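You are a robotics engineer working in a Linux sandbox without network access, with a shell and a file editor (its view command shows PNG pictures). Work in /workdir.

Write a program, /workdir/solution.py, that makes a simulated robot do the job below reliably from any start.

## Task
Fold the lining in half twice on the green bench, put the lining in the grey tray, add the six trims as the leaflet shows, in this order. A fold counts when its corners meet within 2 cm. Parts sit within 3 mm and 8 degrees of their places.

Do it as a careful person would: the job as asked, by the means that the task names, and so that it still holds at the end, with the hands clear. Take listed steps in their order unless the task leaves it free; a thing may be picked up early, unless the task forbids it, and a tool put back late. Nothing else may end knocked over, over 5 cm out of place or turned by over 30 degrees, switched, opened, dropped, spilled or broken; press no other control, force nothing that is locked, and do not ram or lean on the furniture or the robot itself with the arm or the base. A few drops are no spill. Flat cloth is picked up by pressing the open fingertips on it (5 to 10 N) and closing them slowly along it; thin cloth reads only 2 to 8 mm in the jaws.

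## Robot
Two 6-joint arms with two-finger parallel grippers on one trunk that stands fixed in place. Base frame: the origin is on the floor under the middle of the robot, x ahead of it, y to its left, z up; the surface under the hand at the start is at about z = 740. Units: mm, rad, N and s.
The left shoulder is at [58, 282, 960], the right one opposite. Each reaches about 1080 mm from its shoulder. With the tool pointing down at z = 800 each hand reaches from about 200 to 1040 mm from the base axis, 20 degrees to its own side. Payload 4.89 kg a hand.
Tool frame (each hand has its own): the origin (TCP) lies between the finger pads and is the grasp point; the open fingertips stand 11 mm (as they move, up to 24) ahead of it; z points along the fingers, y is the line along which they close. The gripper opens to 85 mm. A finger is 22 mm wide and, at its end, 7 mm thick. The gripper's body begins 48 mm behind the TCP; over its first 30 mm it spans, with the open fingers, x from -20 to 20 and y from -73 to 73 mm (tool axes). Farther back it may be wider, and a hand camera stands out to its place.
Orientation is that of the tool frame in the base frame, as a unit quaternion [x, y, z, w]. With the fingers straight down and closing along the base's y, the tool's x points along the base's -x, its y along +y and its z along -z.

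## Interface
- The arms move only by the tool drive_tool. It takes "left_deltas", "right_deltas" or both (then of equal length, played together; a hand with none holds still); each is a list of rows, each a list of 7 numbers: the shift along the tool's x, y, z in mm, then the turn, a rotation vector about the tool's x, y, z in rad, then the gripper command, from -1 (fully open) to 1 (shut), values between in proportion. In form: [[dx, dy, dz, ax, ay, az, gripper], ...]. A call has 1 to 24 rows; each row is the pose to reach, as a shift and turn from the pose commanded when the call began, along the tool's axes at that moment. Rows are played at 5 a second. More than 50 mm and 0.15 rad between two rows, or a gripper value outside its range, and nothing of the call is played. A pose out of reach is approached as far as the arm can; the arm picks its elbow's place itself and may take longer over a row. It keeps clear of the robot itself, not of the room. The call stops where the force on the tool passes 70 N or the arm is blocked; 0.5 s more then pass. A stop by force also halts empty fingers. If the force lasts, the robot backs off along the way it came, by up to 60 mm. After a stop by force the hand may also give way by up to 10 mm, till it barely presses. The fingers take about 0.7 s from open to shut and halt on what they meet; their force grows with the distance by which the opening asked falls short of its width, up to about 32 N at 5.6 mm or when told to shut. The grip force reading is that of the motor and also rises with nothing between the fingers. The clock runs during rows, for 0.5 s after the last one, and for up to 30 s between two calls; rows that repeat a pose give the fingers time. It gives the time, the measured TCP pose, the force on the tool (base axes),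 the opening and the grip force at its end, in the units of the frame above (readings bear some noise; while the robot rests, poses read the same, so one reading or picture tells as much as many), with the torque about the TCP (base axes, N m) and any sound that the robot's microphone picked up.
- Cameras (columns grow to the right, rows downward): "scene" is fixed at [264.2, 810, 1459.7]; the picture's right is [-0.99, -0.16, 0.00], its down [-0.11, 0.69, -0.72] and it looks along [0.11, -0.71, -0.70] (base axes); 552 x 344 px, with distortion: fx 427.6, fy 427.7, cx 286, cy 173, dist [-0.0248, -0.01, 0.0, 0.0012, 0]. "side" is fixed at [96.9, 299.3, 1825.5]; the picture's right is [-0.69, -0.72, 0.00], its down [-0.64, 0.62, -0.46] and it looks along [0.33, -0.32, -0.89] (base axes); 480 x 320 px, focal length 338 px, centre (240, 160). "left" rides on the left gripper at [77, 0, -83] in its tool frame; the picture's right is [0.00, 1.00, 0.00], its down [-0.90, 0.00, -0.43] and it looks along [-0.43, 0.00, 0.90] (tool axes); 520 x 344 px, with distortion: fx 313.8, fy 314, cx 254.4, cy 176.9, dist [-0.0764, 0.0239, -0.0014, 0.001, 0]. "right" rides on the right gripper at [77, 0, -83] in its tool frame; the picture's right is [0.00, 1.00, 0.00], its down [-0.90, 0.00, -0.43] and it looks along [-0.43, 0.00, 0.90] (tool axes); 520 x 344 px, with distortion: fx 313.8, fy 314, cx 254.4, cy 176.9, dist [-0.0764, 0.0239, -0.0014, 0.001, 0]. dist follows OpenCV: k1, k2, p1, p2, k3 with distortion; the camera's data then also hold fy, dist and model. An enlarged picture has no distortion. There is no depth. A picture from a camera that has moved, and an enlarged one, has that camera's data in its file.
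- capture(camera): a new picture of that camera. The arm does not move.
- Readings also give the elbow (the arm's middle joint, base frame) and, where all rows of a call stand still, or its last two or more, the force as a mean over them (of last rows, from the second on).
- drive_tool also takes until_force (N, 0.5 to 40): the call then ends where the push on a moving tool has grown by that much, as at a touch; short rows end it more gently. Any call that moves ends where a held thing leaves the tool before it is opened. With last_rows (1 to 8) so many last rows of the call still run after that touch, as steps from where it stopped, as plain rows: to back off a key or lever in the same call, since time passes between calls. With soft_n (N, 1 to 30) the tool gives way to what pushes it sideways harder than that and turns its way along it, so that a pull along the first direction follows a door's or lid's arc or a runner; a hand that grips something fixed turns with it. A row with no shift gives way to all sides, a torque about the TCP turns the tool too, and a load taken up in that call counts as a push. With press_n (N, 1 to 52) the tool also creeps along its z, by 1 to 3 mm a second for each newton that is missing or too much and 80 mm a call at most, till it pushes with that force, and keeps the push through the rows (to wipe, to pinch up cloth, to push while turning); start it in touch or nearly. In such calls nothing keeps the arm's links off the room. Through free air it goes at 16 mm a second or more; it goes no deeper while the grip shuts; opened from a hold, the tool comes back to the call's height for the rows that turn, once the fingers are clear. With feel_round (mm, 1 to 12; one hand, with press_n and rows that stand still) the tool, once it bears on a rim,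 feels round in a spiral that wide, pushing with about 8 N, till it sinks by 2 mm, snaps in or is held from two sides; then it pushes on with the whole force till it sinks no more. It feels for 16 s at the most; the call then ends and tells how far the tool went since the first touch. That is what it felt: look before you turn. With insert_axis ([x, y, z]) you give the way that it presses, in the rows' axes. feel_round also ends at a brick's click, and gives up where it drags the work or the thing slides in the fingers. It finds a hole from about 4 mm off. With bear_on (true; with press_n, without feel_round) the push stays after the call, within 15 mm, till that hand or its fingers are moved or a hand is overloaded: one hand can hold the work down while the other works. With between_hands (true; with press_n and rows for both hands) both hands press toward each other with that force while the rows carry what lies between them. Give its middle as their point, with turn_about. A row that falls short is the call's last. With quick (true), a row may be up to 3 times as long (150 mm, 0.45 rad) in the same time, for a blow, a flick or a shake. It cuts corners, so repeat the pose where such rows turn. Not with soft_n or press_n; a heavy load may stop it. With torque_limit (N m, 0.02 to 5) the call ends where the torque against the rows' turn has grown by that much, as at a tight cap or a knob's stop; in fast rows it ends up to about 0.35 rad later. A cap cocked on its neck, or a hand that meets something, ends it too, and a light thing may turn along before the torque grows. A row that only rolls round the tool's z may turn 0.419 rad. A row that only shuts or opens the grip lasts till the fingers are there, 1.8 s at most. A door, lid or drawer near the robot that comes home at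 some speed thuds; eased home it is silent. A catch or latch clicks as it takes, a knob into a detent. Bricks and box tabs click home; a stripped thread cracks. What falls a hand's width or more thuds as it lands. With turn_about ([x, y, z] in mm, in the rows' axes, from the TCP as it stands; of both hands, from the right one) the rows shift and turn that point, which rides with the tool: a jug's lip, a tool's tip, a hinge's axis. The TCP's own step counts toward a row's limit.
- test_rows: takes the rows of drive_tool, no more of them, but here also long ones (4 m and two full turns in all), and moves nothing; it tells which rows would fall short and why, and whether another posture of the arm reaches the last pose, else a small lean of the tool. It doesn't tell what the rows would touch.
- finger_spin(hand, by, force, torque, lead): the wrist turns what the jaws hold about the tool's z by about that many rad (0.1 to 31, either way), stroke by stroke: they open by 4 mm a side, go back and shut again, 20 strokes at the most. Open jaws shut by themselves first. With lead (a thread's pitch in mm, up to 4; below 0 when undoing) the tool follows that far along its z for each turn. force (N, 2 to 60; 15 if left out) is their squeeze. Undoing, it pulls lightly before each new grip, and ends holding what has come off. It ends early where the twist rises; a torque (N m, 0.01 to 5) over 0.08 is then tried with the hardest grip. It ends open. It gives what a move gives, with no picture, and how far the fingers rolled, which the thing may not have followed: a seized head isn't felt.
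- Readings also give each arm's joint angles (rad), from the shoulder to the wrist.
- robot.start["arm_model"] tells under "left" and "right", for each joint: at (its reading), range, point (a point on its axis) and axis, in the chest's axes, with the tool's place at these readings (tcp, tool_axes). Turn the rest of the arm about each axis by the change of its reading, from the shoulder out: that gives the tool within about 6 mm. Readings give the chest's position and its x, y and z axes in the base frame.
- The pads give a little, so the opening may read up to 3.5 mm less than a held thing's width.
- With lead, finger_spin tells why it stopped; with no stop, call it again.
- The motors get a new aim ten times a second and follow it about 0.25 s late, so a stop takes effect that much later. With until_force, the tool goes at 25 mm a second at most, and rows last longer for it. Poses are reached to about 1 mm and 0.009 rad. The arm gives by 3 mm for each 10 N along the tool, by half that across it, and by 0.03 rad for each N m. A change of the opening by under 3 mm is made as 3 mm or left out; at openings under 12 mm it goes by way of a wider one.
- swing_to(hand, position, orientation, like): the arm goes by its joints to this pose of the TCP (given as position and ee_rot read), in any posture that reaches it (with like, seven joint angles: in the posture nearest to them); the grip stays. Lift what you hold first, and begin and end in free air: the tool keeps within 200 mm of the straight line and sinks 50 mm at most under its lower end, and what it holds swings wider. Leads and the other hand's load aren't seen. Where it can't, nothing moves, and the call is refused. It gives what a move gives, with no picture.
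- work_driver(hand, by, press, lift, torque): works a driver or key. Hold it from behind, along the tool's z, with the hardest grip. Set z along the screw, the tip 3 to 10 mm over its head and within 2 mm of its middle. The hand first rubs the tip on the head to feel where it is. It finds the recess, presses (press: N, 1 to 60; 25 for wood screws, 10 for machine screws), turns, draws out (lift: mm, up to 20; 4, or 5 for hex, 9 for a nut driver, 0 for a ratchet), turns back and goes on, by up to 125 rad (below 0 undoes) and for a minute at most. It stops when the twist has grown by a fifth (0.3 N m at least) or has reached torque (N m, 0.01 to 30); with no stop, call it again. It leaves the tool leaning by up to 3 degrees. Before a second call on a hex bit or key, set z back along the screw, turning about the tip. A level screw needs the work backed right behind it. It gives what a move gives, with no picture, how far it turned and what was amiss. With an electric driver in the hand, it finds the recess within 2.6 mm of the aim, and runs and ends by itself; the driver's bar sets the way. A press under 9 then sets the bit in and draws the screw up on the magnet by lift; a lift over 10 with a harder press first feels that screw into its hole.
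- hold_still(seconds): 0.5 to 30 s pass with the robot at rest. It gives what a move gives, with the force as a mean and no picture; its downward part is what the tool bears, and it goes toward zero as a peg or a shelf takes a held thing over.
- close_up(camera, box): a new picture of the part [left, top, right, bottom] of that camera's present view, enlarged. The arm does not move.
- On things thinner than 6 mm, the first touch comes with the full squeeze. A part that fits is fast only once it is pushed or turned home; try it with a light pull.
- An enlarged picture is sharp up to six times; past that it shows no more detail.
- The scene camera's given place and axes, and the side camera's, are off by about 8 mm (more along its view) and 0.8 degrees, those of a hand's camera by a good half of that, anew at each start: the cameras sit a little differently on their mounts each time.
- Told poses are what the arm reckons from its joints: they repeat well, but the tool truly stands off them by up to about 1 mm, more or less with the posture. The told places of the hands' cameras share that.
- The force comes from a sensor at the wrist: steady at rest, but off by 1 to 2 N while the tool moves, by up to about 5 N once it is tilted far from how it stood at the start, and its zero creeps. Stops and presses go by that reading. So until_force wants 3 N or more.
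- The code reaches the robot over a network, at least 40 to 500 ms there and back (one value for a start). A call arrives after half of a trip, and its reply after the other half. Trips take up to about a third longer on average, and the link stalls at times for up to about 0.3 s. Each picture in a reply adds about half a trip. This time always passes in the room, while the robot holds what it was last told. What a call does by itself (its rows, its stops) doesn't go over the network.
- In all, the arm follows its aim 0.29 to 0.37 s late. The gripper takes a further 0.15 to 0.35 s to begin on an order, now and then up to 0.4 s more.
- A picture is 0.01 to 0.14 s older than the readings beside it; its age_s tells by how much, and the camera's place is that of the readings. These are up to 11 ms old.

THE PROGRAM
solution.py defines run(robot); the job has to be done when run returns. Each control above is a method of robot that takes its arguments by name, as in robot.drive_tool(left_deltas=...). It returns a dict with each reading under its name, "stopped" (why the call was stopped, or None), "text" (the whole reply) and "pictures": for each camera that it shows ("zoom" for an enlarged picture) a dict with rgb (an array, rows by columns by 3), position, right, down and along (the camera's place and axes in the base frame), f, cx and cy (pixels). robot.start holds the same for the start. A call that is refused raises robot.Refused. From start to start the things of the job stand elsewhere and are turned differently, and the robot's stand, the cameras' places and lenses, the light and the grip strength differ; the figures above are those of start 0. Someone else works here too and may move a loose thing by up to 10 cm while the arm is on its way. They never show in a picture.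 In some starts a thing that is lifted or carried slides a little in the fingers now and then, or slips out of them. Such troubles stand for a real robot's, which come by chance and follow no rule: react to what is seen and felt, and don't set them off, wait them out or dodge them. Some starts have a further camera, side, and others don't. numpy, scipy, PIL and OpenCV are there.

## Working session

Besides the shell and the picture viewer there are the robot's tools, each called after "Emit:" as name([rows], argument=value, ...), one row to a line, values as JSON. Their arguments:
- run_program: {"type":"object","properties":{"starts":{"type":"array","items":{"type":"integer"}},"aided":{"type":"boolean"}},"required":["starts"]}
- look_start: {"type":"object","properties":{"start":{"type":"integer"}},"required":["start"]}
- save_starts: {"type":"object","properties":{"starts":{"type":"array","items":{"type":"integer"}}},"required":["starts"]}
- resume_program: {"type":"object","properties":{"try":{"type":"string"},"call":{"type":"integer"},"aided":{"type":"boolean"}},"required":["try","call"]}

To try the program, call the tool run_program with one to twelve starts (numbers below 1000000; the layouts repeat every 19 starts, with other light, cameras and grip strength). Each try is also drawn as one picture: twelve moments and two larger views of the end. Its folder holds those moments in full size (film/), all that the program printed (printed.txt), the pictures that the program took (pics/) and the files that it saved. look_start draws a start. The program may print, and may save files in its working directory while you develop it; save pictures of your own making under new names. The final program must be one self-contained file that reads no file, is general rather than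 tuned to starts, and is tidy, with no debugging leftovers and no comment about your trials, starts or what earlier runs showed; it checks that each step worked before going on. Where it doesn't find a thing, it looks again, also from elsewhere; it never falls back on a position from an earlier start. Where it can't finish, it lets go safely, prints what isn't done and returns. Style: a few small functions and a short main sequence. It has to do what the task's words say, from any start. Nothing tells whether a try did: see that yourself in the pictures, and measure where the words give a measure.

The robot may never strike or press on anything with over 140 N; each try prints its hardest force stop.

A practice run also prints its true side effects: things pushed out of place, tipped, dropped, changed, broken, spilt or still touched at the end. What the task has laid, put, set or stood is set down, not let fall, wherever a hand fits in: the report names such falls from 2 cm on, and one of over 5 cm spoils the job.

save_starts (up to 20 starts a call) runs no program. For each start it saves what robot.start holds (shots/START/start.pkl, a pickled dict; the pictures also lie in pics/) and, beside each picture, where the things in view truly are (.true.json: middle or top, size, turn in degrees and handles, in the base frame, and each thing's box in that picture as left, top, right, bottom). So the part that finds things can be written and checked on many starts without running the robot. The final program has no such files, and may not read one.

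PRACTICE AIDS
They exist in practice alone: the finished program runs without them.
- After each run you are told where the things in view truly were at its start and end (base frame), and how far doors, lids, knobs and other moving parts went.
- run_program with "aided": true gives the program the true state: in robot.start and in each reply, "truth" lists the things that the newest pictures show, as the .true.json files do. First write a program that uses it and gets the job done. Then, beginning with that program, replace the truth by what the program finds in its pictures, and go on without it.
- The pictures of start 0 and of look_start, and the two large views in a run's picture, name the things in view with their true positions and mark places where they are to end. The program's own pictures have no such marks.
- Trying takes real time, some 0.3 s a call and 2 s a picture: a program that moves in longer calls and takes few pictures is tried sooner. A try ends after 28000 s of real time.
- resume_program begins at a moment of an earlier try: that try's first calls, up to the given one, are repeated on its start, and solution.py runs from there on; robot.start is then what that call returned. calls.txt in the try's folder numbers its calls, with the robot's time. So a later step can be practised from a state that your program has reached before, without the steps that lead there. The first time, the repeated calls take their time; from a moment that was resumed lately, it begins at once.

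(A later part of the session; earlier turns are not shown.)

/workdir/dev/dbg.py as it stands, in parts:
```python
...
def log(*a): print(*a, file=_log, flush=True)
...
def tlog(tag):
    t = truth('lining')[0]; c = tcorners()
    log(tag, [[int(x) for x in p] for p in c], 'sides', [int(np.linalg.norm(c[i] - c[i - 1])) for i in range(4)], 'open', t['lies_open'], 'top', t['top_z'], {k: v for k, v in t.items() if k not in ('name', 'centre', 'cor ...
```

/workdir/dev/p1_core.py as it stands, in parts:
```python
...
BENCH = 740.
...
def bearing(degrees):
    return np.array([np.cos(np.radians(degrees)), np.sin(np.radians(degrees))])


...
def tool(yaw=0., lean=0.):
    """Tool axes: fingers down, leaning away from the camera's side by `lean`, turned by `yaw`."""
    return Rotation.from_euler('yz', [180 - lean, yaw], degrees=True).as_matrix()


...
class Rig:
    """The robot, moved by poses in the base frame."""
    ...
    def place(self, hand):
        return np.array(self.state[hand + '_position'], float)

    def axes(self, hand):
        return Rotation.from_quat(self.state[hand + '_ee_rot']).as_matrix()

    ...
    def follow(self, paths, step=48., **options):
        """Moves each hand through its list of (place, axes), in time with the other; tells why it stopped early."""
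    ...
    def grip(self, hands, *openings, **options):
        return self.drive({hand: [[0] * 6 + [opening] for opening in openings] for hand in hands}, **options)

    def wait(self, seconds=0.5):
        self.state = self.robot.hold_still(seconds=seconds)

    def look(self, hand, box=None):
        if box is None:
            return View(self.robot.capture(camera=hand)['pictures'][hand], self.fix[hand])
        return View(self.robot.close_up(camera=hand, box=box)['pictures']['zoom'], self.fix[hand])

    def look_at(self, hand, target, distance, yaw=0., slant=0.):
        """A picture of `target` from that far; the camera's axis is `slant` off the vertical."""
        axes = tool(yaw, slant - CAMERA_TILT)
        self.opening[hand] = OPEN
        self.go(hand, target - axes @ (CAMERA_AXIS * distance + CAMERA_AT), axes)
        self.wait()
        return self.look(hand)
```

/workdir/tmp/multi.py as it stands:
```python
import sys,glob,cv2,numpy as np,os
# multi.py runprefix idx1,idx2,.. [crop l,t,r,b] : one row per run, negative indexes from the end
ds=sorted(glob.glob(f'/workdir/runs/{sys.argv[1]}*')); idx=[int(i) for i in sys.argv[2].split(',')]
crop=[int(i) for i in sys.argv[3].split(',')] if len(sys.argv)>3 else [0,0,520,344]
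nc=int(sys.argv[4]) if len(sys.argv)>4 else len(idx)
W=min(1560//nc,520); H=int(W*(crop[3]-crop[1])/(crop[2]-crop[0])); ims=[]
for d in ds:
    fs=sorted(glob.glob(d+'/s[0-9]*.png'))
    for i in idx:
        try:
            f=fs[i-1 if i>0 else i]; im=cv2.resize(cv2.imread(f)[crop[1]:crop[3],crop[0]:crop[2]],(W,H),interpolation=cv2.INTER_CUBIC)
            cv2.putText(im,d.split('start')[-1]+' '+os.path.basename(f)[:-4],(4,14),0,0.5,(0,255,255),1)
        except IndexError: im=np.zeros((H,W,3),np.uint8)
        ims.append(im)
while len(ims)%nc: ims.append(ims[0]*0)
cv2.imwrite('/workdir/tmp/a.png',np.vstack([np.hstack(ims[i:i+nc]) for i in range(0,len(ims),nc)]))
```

```bash
cd /workdir; cat > tmp/f2 <<'E'
#!/bin/bash
for d in /workdir/runs/$1*; do echo "== ${d##*_start} $(grep VARIANT $d/log.txt | tr -d "'{}:," | cut -c9-)"; sed -n '/REL F1/,$p' $d/log.txt | grep -E "REL|FAILED|!call" | grep -v 'held thing' | sed 's/REL //; s/ at \[.*\] spread/ S/; s/, /,/g' | cut -c1-${2:-150}; done
E
chmod +x tmp/f2; tmp/f2 039
```

```text
== 0 10 h 42 op 78 hr 7 comb 14 trail 30 sweep 0
F1 bottom-top [ 0.  8. -1.] [ 1.  4. -1.] top 747.0
gather [24.  12.9] [46.8 14. ] [60.8 14.9] off 2.4 1.2 gaps 1.9 1.9
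HANG [[-62,-18,13],[-55,-26,13],[47,50,-11],[70,-6,-14]] S 135
DOWN [[-71,-7,-2],[-58,-5,-2],[38,55,0],[91,-41,4]] S 166
FOLD2 [[-73,-6,-2],[-58,-6,-2],[39,55,0],[92,-41,4]] S 169
top 780.0
END [[-51,36,-5],[-86,-6,6],[44,-20,-13],[94,-9,12]] S 181
top 786.0 True 1.6
== 114 2 h 55 op 78 hr 7 comb 0 trail 30 sweep 9
F1 bottom-top [ 2.  4. -1.] [ 0.  2. -1.] top 752.0
gather [39.9 40. ] [65.8 62. ] [65.8 62. ] off -1.3 -6.0 gaps 2.2 10.7
HANG [[-10,-38,10],[-15,-2,23],[4,35,-17],[21,5,-17]] S 80
DOWN [[-26,-18,0],[-11,74,0],[7,-25,2],[30,-31,0]] S 113
FOLD2 [[-26,-20,0],[-11,74,0],[7,-24,2],[30,-30,0]] S 113
top 773.0
END [[-60,36,0],[-6,53,0],[47,-47,1],[19,-43,0]] S 136
top 783.0 True 2.2
== 133 1 h 55 op 78 hr 7 comb 0 trail 30 sweep 0
F1 bottom-top [ 2.  5. -2.] [ 0.  3. -1.] top 751.0
gather [22.  12.8] [38.  15.8] [38.  15.8] off 4.1 -4.8 gaps 2.2 1.4
HANG [[-27,-39,-5],[-51,-20,28],[74,54,-10],[3,5,-12]] S 151
DOWN [[-40,-30,0],[-50,0,0],[79,51,0],[10,-21,0]] S 145
FOLD2 [[-40,-30,0],[-50,0,0],[79,52,0],[10,-21,0]] S 145
top 787.0
END [[-45,26,-5],[-52,-1,-1],[85,-23,0],[11,-2,6]] S 140
top 783.0 True 2.2
== 152 3 h 55 op 78 hr 7 comb 14 trail 0 sweep 7
F1 bottom-top [ 2.  5. -1.] [-1.  4.  0.] top 746.0
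gather [34.  27.8] [49.8 33.8] [61.7 37.8] off 3.9 1.5 gaps 2.1 2.7
HANG [[-6,-8,9],[0,17,8],[3,6,-8],[2,-16,-8]] S 38
DOWN [[-24,7,0],[19,11,0],[14,-10,0],[-9,-8,0]] S 43
FOLD2 [[-25,10,0],[17,10,0],[13,-10,0],[-5,-10,0]] S 44
top 767.0
END [[-22,4,0],[3,12,0],[17,-7,0],[2,-10,0]] S 41
top 775.0 True 1.5
== 171 11 h 42 op 78 hr 7 comb 14 trail 30 sweep 9
F1 bottom-top [ 2.  5. -1.] [ 0.  4. -1.] top 749.0
gather [15.8 16.3] [28.1 22.1] [36.6 26.7] off 0.5 -8.2 gaps 1.9 1.9
HANG [[16,-30,-6],[-29,31,31],[-12,17,-10],[26,-18,-13]] S 86
DOWN [[2,-8,0],[-30,28,3],[15,-4,-3],[13,-14,-1]] S 61
FOLD2 [[2,-8,-1],[-29,27,4],[14,-3,-1],[13,-15,-1]] S 61
top 772.0
END [[-10,6,0],[7,37,-1],[-3,-21,0],[6,-21,1]] S 59
top 779.0 True 3.5
== 19 9 h 42 op 78 hr 7 comb 14 trail 0 sweep 7
F1 bottom-top [ 2.  4. -1.] [36.  2.  2.] top 758.0
gather [12.4 21.6] [41.4 41.7] [61.5 55.7] off 5.3 4.3 gaps 2.7 2.3
HANG [[-17,-19,1],[0,18,7],[13,13,-2],[2,-12,-6]] S 44
DOWN [[-28,0,0],[22,18,0],[18,-10,0],[-12,-8,2]] S 54
FOLD2 [[-21,0,0],[19,17,0],[15,-10,0],[-13,-7,1]] S 44
top 763.0
END [[-21,3,0],[19,17,0],[15,-12,0],[-12,-8,2]] S 43
top 765.0 False 0.0
== 190 0 h 55 op 78 hr 7 comb 0 trail 0 sweep 7
F1 bottom-top [ 2.  5. -1.] [0. 5. 0.] top 750.0
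gather [32.7 28. ] [74.  67.8] [74.  67.8] off -0.1 12.7 gaps 2.8 2.8
HANG [[-13,-18,18],[8,21,-9],[9,14,-24],[-4,-17,16]] S 58
DOWN [[-19,-16,-3],[8,36,-4],[22,-2,10],[-11,-17,-3]] S 59
FOLD2 [[-19,-7,0],[11,27,0],[23,-6,2],[-15,-14,0]] S 49
top 770.0
END [[-10,55,-12],[8,-16,11],[21,-29,11],[-18,-10,-10]] S 93
top 788.0 True 1.5
== 209 8 h 42 op 78 hr 7 comb 0 trail 30 sweep 9
F1 bottom-top [ 1.  5. -1.] [-1.  3.  0.] top 746.0
gather [15.7  7.5] [33.6  9.5] [33.6  9.5] off 3.1 -0.5 gaps 1.9 1.9
HANG [[-45,-28,15],[-35,-9,14],[63,62,-13],[17,-25,-15]] S 144
DOWN [[-85,6,0],[-40,2,0],[63,54,0],[62,-63,1]] S 162
FOLD2 [[-86,5,0],[-40,2,0],[63,54,0],[62,-62,1]] S 163
top 784.0
END [[-88,11,0],[-42,4,0],[62,51,0],[67,-66,2]] S 173
top 779.0 False 0.0
== 38 6 h 42 op 78 hr 7 comb 0 trail 0 sweep 7
F1 bottom-top [ 2.  4. -1.] [ 0.  4. -1.] top 750.0
gather [18.8 17.7] [89.2 66.1] [89.2 66.1] off 2.4 3.9 gaps 2.2 6.7
HANG [[-12,-14,8],[-2,6,12],[19,21,-20],[-5,-14,-1]] S 55
DOWN [[-32,-24,0],[22,59,-1],[27,-5,0],[-17,-30,3]] S 99
FOLD2 [[-32,-11,-1],[20,52,-1],[27,-9,-1],[-14,-30,5]] S 90
top 769.0
END [[-33,-5,-1],[19,47,-1],[27,-11,-1],[-13,-31,5]] S 85
top 765.0 True 0.0
== 57 5 h 55 op 78 hr 7 comb 14 trail 30 sweep 9
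F1 bottom-top [ 2.  4. -1.] [ 1.  3. -1.] top 750.0
gather [38.9 21.8] [67.  31.9] [71.  32.9] off 4.1 -5.2 gaps 1.6 11.7
HANG [[-52,-30,10],[-52,-21,23],[93,69,-18],[10,-16,-16]] S 179
DOWN [[-69,2,0],[-35,7,0],[91,44,0],[13,-55,0]] S 165
FOLD2 [[-69,3,0],[-36,6,0],[91,45,0],[13,-54,0]] S 166
top 788.0
END [[-88,5,-5],[-55,0,-3],[99,-8,6],[44,3,2]] S 187
top 787.0 True 6.6
== 76 4 h 55 op 78 hr 7 comb 14 trail 30 sweep 0
F1 bottom-top [1. 6. 0.] [-1.  4. -1.] top 749.0
gather [32.9 15.7] [57.9 34.8] [77.6 40.6] off 3.0 -3.0 gaps 1.5 2.0
HANG [[-18,-2,-12],[-57,-32,30],[58,60,-7],[16,-26,-11]] S 153
DOWN [[-22,-32,0],[-73,26,0],[50,58,0],[46,-53,1]] S 144
FOLD2 [[-22,-31,-1],[-73,24,-1],[50,59,-1],[45,-52,3]] S 141
top 785.0
END [[-55,20,-10],[-104,15,-9],[66,-17,7],[93,-18,12]] S 201
top 789.0 True 1.5
== 95 7 h 42 op 78 hr 7 comb 0 trail 30 sweep 0
F1 bottom-top [1. 5. 0.] [27.  2.  6.] top 759.0
gather [27.2 31.2] [43.7 43. ] [43.7 43. ] off -1.5 -4.9 gaps 1.9 3.1
HANG [[-18,-2,-4],[5,5,19],[6,8,5],[6,-11,-21]] S 44
DOWN [[-32,-6,0],[11,18,0],[7,0,1],[12,-10,-1]] S 50
FOLD2 [[-32,-7,0],[11,18,0],[7,0,1],[12,-9,-1]] S 51
top 767.0
END [[-34,45,-7],[2,1,-7],[9,-16,-7],[22,-30,23]] S 99
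top 778.0 True 1.6
```

```bash
cd /workdir; ls runs/039_start0/*.png | xargs -n1 basename | tr '\n' ' '; grep -h "pinch2" runs/039_start*/log.txt | grep "44 8" | sed 's/.*->//' | cut -c1-70; python3 tmp/multi.py 039 8,9 60,60,460,330 6
```

```text
film.png s001_r.png s002_r.png s003_r.png s004_l.png s005_r.png s006_r.png s007_r.png s008_r.png s009_r.png s010_r.png s011_r.png s012_r.png s013_l.png  True l[ 482.2 -172.8  767.7] F[0.4 2.  8.4] g2.4/15.8 r[ 379.2 -169.2
 True l[ 478.6 -167.8  767.4] F[-1.3  1.2  8.6] g2.2/9.1 r[ 377.5 -166
 True l[ 479.4 -170.6  767.7] F[-0.8  1.   9.5] g6.8/10.9 r[ 378.4 -16
 True l[ 481.1 -169.9  767.9] F[-0.3 -1.3  9.7] g3.6/8.9 r[ 377.6 -169
 True l[ 476.6 -168.6  766.7] F[-1.6 -0.8  8.5] g3.5/32.1 r[ 377.1 -16
 True l[ 474.6 -161.6  767.7] F[ 1.8 -0.6  7.7] g2.7/36.8 r[ 385.5 -16
 True l[ 483.7 -170.5  768.1] F[ 2.2 -0.5  8.4] g3.2/11.9 r[ 375.8 -16
 True l[ 486.3 -169.4  767.3] F[-0.9  0.8  7.9] g1.9/16.4 r[ 377.3 -16
 True l[ 486.1 -171.8  767.9] F[0.1 2.  9.8] g2.2/21.7 r[ 377.1 -168.4
 True l[ 482.4 -170.   767.4] F[1.9 0.1 7.1] g1.6/29.4 r[ 377.3 -170.5
 True l[ 469.5 -169.   767.4] F[-0.1 -1.6 10.3] g4.4/2.9 r[ 378.2 -169
 True l[ 462.2 -146.2  767.6] F[0.1 0.  8.4] g2.4/36.7 r[ 386.  -165.9
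```

View /workdir/tmp/a.png

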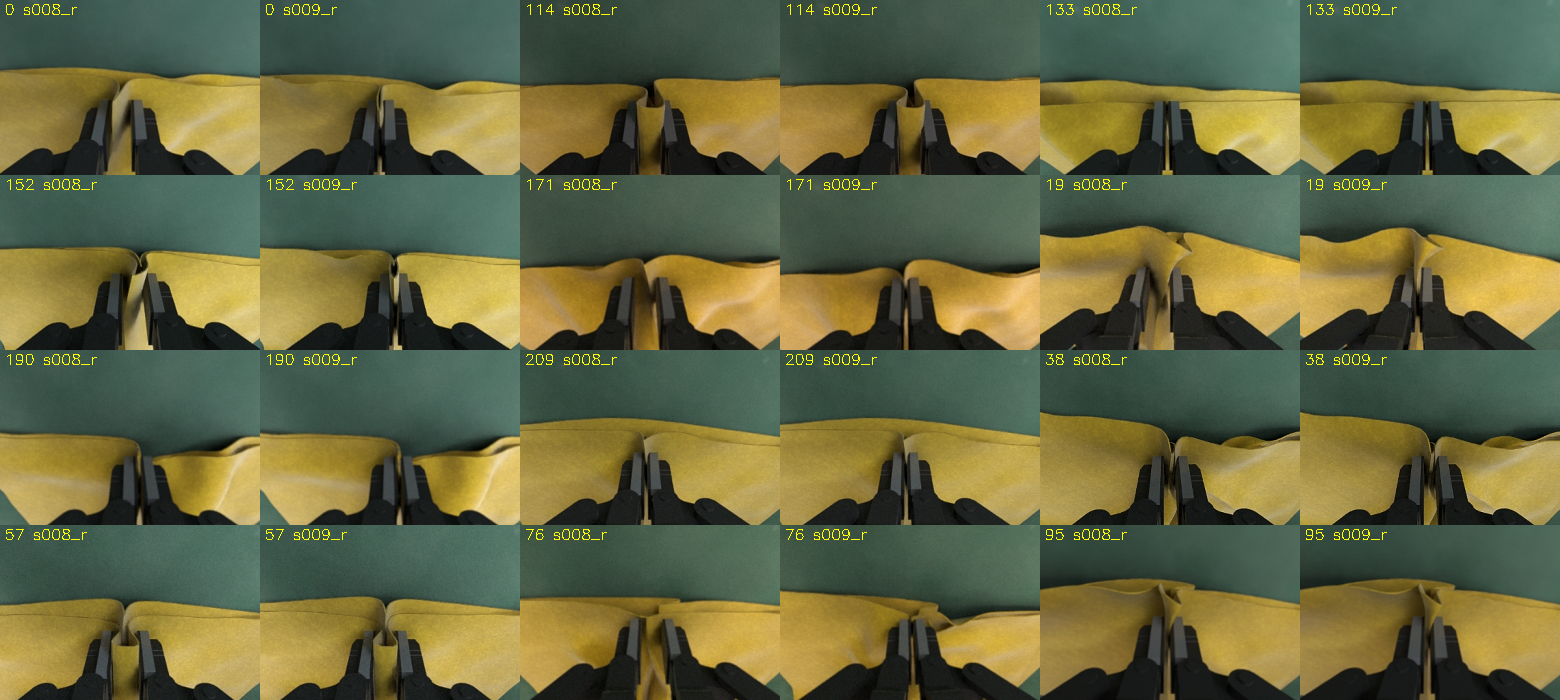

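```bash
cd /workdir
grep -n capture runs/039_start152/calls.txt | head -8; head -12 runs/039_start152/log.txt | cut -c1-200
cat > dev/e26.py <<'E'
def tipped(tip, axes): return np.asarray(tip, float) - axes[:, 2] * 24, axes
def side_look(rig, target, dist=330, az=-100, el=30):
    d = -np.r_[bearing(az) * np.cos(np.radians(el)), np.sin(np.radians(el))]
    rig.look_at('right', np.asarray(target, float), dist, yaw=az + 180, slant=90 - el)
def run(robot):
    rig = Rig(robot); rig.opening.update(left=0, right=0)
    rig.grip(['right'], 8, 14, 20, 20, 20)
    rig.follow({'right': [(rig.place('right') - rig.axes('right')[:, 2] * 40, None)]}, step=8)
    rig.follow({'right': [(rig.place('right') + [0, 0, 100], None), (np.array([400., -480, 950]), tool(90))]})
    M = rig.place('left') + rig.axes('left')[:, 2] * 24; log(M); tlog('c')
    side_look(rig, [430, -200, 800], 420, -95, 35)
    for dx, dy, z, yaw in ((-20, -5, 70, -90), (-40, -40, 140, -70), (-40, -100, 165, -20), (-45, -170, 165, 40), (-60, -235, 160, 90)):
        rig.follow({'left': [tipped([M[0] + dx, M[1] + dy, BENCH + z], tool(yaw))]}, step=12)
        rig.wait(1); rig.look('right'); rig.look('left'); tlog(f'{rig.place("left")}')
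E
dev/mk x1 x2 x3 e26
```

```text
4:4 5.2 s capture
23:23 54.8 s capture
32:32 81.6 s capture
33:33 81.7 s capture
35:35 86.2 s capture
44:44 103.3 s capture
52:52 125.0 s capture
55:55 151.6 s capture
VARIANT 3 {'h': 55, 'op': 78, 'hr': 7, 'comb': 14, 'trail': 0, 'sweep': 7}
yaws {'left': np.float64(-89.99999999999999), 'right': np.float64(90.0)} {'left': np.float64(-7.009737700601562), 'right': np.float64(90.08769241292418)}
    !call 11 drive_tool [('until_force', 3)] stopped=stopped in row 13 (left hand): the force on the tool changed by as much as  []
width 293.3 l[ 319.8  -15.5 1064.2] F[ 0.1 -2.6  0.2] g2.1/24.3 r[ 319.7 -312.8 1064.4] F[0.5 3.  0.1] g2.1/22.5
laid l[530.7 -18.  775.4] F[-0.1 -1.  -0.1] g2.1/24.6 r[ 530.3 -311.   775.5] F[0.  0.9 0.3] g2.1/22.8
LAID [[248, -324, 741], [247, -19, 741], [553, -10, 741], [551, -322, 744]] sides [303, 305, 306, 312] open 0.97 top 754.0 {}
[24-28 s2 t74 r147] pinch2  {'left': "Grasp{'xy': '[402.  -27.4]', 'close': '[1. 0.]', 'shift': '0.0', 'low': '[ -0.   0. -25.]'}", 'right': "Grasp{'xy': '[ 403. -310.]', 'close': '[1. 0.]', 'shift': 
REL HANG [[2, -156, 0], [-3, 152, -3], [0, 158, 2], [1, -153, 1]] at [ 299 -168  755] spread 315
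REL DOWN [[1, -157, -1], [-2, 152, 2], [0, 157, 1], [1, -153, -1]] at [ 344 -169  742] spread 315
REL F1 bottom-top [ 2.  5. -1.] [-1.  4.  0.] top 746.0
[45-49 s6 t121 r246] pinch2  {'left': "Grasp{'xy': '[ 485.1 -169.1]', 'close': '[-0.  1.]', 'shift': '0.0', 'low': '[  0.8   0.  -26.9]'}"} 44 8  -> True l[ 481.1 -169.9  767.9] F[-0.3 -1.3  9.7] g3.6
REL gather [34.  27.8] [49.8 33.8] [61.7 37.8] off 3.9 1.5 gaps 2.1 2.7
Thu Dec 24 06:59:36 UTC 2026
```

```bash
cd /workdir; ls; ls dev; wc -l dev/*.py; cat dev/p1_core.py
```

```text
__pycache__
dev
pics
runs
shots
solution.py
start0
tmp
base0.py
dbg.py
e1.py
e10.py
e11.py
e12.py
e13.py
e14.py
e15.py
e16.py
e17.py
e18.py
e19.py
e2.py
e20.py
e21.py
e22.py
e23.py
e24.py
e25.py
e26.py
e3.py
e4.py
e5.py
e6.py
e7.py
e8.py
e9.py
mk
p1_core.py
p2_clothsee.py
p3_spread.py
t_cal.py
t_cal2.py
t_corn.py
t_tray0.py
x1.py
x2.py
x3.py
   105 dev/base0.py
    75 dev/dbg.py
    20 dev/e1.py
    55 dev/e10.py
    26 dev/e11.py
    33 dev/e12.py
    45 dev/e13.py
    32 dev/e14.py
    34 dev/e15.py
    48 dev/e16.py
    29 dev/e17.py
    38 dev/e18.py
    32 dev/e19.py
    18 dev/e2.py
    23 dev/e20.py
    17 dev/e21.py
    27 dev/e22.py
    14 dev/e23.py
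    18 dev/e24.py
     9 dev/e25.py
    14 dev/e26.py
    19 dev/e3.py
    27 dev/e4.py
    20 dev/e5.py
     6 dev/e6.py
    88 dev/e7.py
   101 dev/e8.py
   105 dev/e9.py
   243 dev/p1_core.py
    78 dev/p2_clothsee.py
   203 dev/p3_spread.py
    56 dev/t_cal.py
    47 dev/t_cal2.py
    17 dev/t_corn.py
    12 dev/t_tray0.py
   158 dev/x1.py
    59 dev/x2.py
    59 dev/x3.py
  2010 total
"""Spreads the lining, folds it twice, lays it in the tray and adds the six trims.

Lengths are in mm, in the base frame. Everything is found with the two hand cameras.
"""
import re

import cv2
import numpy as np
from scipy import ndimage
from scipy.optimize import least_squares
from scipy.spatial.transform import Rotation

HANDS = ('left', 'right')
SHOULDER = {'left': np.array([60., 420.]), 'right': np.array([60., -420.])}
REACH = 880.            # from a shoulder's axis, with the tool pointing down
BENCH = 740.
TRAVEL = 1080.          # tool height that clears everything on the bench
OPEN = 85.
CAMERA_AT = np.array([77., 0., -83.])
CAMERA_AXIS = np.array([-0.4305, 0., 0.9026])
CAMERA_TILT = 25.5


class Failed(Exception):
    """A step could not be done."""


# ---------------------------------------------------------------- geometry

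def unit(v):
    return np.asarray(v, float) / np.linalg.norm(v)


def at(xy, z):
    return np.array([xy[0], xy[1], z], float)


def heading(v):
    return np.degrees(np.arctan2(v[1], v[0]))


def bearing(degrees):
    return np.array([np.cos(np.radians(degrees)), np.sin(np.radians(degrees))])


def half_turn(degrees, around=0.):
    """The angle, give or take half turns, that lies nearest to `around`."""
    return (degrees - around + 90) % 180 - 90 + around


def tool(yaw=0., lean=0.):
    """Tool axes: fingers down, leaning away from the camera's side by `lean`, turned by `yaw`."""
    return Rotation.from_euler('yz', [180 - lean, yaw], degrees=True).as_matrix()


# ---------------------------------------------------------------- cameras

class View:
    """A picture with its camera; `fix` corrects the camera's place on its mount."""

    def __init__(self, picture, fix=np.zeros(6)):
        told = np.array([picture['right'], picture['down'], picture['along']]).T
        self.picture, self.rgb = picture, picture['rgb']
        self.place = picture['position'] + told @ fix[:3]
        self.axes = told @ Rotation.from_rotvec(fix[3:]).as_matrix()
        self.lens = np.array([[picture['f'], 0, picture['cx']],
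                              [0, picture.get('fy', picture['f']), picture['cy']], [0, 0, 1]])
        self.dist = np.array(picture.get('dist', np.zeros(5)), float)

    def rays(self, pixels):
        flat = cv2.undistortPoints(np.reshape(pixels, (-1, 1, 2)).astype(float), self.lens, self.dist)[:, 0]
        rays = np.c_[flat, np.ones(len(flat))] @ self.axes.T
        return rays / np.linalg.norm(rays, axis=1, keepdims=True)

    def points(self, pixels, z):
        rays = self.rays(pixels)
        return self.place + rays * (z - self.place[2]) / rays[:, 2:]

    def pixels(self, points):
        seen = (np.asarray(points, float) - self.place) @ self.axes
        depth = np.maximum(seen[..., 2], 1.)
        x, y = seen[..., 0] / depth, seen[..., 1] / depth
        k1, k2, p1, p2, k3 = self.dist
        r2 = np.minimum(x * x + y * y, 2.)
        gain = 1 + r2 * (k1 + r2 * (k2 + r2 * k3))
        bent = np.stack([x * gain + 2 * p1 * x * y + p2 * (r2 + 2 * x * x),
                         y * gain + 2 * p2 * x * y + p1 * (r2 + 2 * y * y)], -1)
        return bent * np.diag(self.lens)[:2] + self.lens[:2, 2]

    def plan(self, origin, size, z, cell=1.):
        """The picture laid on the level z: rows run along x and columns along y from `origin`."""
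        x, y = np.meshgrid(*(o + np.arange(0, s, cell) for o, s in zip(origin, size)), indexing='ij')
        uv = self.pixels(np.stack([x, y, np.full_like(x, z)], -1)).astype(np.float32)
        return cv2.remap(self.rgb, uv[..., 0], uv[..., 1], cv2.INTER_CUBIC)


def feature_tracks(pictures):
    """Rows of (track, picture, column, row) for the features that three pictures or more share."""
    beside_fingers = np.full(pictures[0]['rgb'].shape[:2], 255, np.uint8)
    beside_fingers[215:, :165] = beside_fingers[215:, 345:] = 0
    sift = cv2.SIFT_create(contrastThreshold=0.02, enable_precise_upscale=True)
    found = [sift.detectAndCompute(cv2.cvtColor(p['rgb'], cv2.COLOR_RGB2GRAY), beside_fingers) for p in pictures]
    tracks = {}
    for i, (spots, marks) in enumerate(found):
        for j, (other_spots, other_marks) in enumerate(found):
            if i != j and min(len(spots), len(other_spots)) > 2:
                for best, second in cv2.BFMatcher().knnMatch(marks, other_marks, 2):
                    if best.distance < 0.75 * second.distance:
                        track = tracks.setdefault((i, best.queryIdx), [(i, *spots[best.queryIdx].pt)])
                        track.append((j, *other_spots[best.trainIdx].pt))
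    return np.array([(n, *sight) for n, track in enumerate(tracks.values()) if len(track) > 2 for sight in track])


def mount_error(pictures):
    """The shift and turn of a hand camera that make the rays to shared features meet."""
    scale = np.array([5, 5, 5, .01, .01, .01])

    def misses(x, sights):
        track = sights[:, 0].astype(int)
        rays, places = np.zeros((2, len(sights), 3))
        for j in np.unique(sights[:, 1]).astype(int):
            view, mine = View(pictures[j], x * scale), sights[:, 1] == j
            rays[mine], places[mine] = view.rays(sights[mine, 2:]), view.place
        across = np.eye(3) - rays[:, :, None] * rays[:, None]
        a, b = np.zeros((track.max() + 1, 3, 3)) + 1e-9 * np.eye(3), np.zeros((track.max() + 1, 3, 1))
        np.add.at(a, track, across)
        np.add.at(b, track, across @ places[:, :, None])
        towards = np.linalg.solve(a, b)[track, :, 0] - places
        return pictures[0]['f'] * np.cross(rays, towards / np.linalg.norm(towards, axis=1, keepdims=True))

    sights, x = feature_tracks(pictures), np.zeros(6)
    for gate in (12, 3, 1.2):
        if len(sights) < 100:
            return None
        kept = sights[~np.isin(sights[:, 0], sights[np.linalg.norm(misses(x, sights), axis=1) > gate, 0])]
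        if len(kept) < 100:
            return None
        x = least_squares(lambda v: np.r_[misses(v, kept).ravel(), v], x, loss='soft_l1', f_scale=gate / 4).x
    return x * scale


# ---------------------------------------------------------------- motion

class Rig:
    """The robot, moved by poses in the base frame."""

    def __init__(self, robot):
        self.robot, self.state = robot, robot.start
        self.opening = {hand: OPEN for hand in HANDS}
        self.fix = {hand: np.zeros(6) for hand in HANDS}

    def place(self, hand):
        return np.array(self.state[hand + '_position'], float)

    def axes(self, hand):
        return Rotation.from_quat(self.state[hand + '_ee_rot']).as_matrix()

    def gap(self, hand):
        return self.state[hand + '_finger_gap']

    def force(self, hand):
        return np.array(self.state[hand + '_wrist_force'], float)

    def drive(self, rows, **options):
        """Plays rows of (shift, turn, opening in mm) for each hand; tells how many were played to their end."""
        deltas = {hand + '_deltas': [[*map(float, row[:6]), float(np.clip(1 - 2 * row[6] / OPEN, -1, 1))] for row in r]
                  for hand, r in rows.items()}
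        self.state = self.robot.drive_tool(**deltas, **options)
        short = [float(miss) for miss in re.findall(r'short by ([\d.]+) mm', self.state['text'])]
        if max(short, default=0) > 10:
            raise Failed('the arm cannot get there')
        stop = re.search(r'in row (\d+)', self.state['stopped'] or '')
        played = int(stop[1]) - 1 if stop else len(next(iter(rows.values())))
        self.opening.update({hand: r[min(played, len(r) - 1)][6] for hand, r in rows.items()})
        return played

    def slipped(self):
        return 'left the tool' in (self.state['stopped'] or '')

    def press(self, rows, force):
        """Plays rows without turns while the tools press, going on where the cloth shifts in the fingers."""
        rows = {hand: np.array(r, float) for hand, r in rows.items()}
        while len(next(iter(rows.values()))):
            row = self.drive(rows, press_n=force)
            if not self.slipped():
                break
            rows = {hand: r[row + 1:] - np.r_[r[row, :6], 0] for hand, r in rows.items()}

    def plot(self, paths, step):
        """Poses at most `step` apart through each hand's goals, and the goal that each of them heads for."""
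        poses, heads_for = {hand: [(self.place(hand), self.axes(hand))] for hand in paths}, []
        for number, goals in enumerate(zip(*paths.values())):
            legs = {}
            for hand, (place, axes) in zip(paths, goals):
                start, turned = poses[hand][-1]
                turn = np.zeros(3) if axes is None else Rotation.from_matrix(turned.T @ axes).as_rotvec()
                legs[hand] = start, turned, place - start, turn
            count = int(max(max(np.linalg.norm(shift) / step, np.linalg.norm(turn) / 0.14)
                            for _, _, shift, turn in legs.values())) + 1
            heads_for += [number] * count
            for hand, (start, turned, shift, turn) in legs.items():
                poses[hand] += [(start + shift * k, turned @ Rotation.from_rotvec(turn * k).as_matrix())
                                for k in np.arange(1, count + 1) / count]
        return poses, heads_for

    def follow(self, paths, step=48., **options):
        """Moves each hand through its list of (place, axes), in time with the other; tells why it stopped early."""
        poses, heads_for = self.plot(paths, step)
        for first in range(0, len(heads_for), 24):
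            rows = {}
            for hand, track in poses.items():
                origin, frame = track[first]
                rows[hand] = [[*frame.T @ (place - origin), *Rotation.from_matrix(frame.T @ axes).as_rotvec(),
                               self.opening[hand]] for place, axes in track[first + 1:first + 25]]
            row = first + self.drive(rows, **options)
            if self.slipped():
                left = heads_for[min(row, len(heads_for) - 1)]
                return self.follow({hand: path[left:] for hand, path in paths.items()}, step, **options)
            if self.state['stopped']:
                break
        return self.state['stopped']

    def go(self, hand, place, axes=None, **options):
        return self.follow({hand: [(place, axes)]}, **options)

    def grip(self, hands, *openings, **options):
        return self.drive({hand: [[0] * 6 + [opening] for opening in openings] for hand in hands}, **options)

    def wait(self, seconds=0.5):
        self.state = self.robot.hold_still(seconds=seconds)

    def look(self, hand, box=None):
        if box is None:
            return View(self.robot.capture(camera=hand)['pictures'][hand], self.fix[hand])
        return View(self.robot.close_up(camera=hand, box=box)['pictures']['zoom'], self.fix[hand])

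    def look_at(self, hand, target, distance, yaw=0., slant=0.):
        """A picture of `target` from that far; the camera's axis is `slant` off the vertical."""
        axes = tool(yaw, slant - CAMERA_TILT)
        self.opening[hand] = OPEN
        self.go(hand, target - axes @ (CAMERA_AXIS * distance + CAMERA_AT), axes)
        self.wait()
        return self.look(hand)
```

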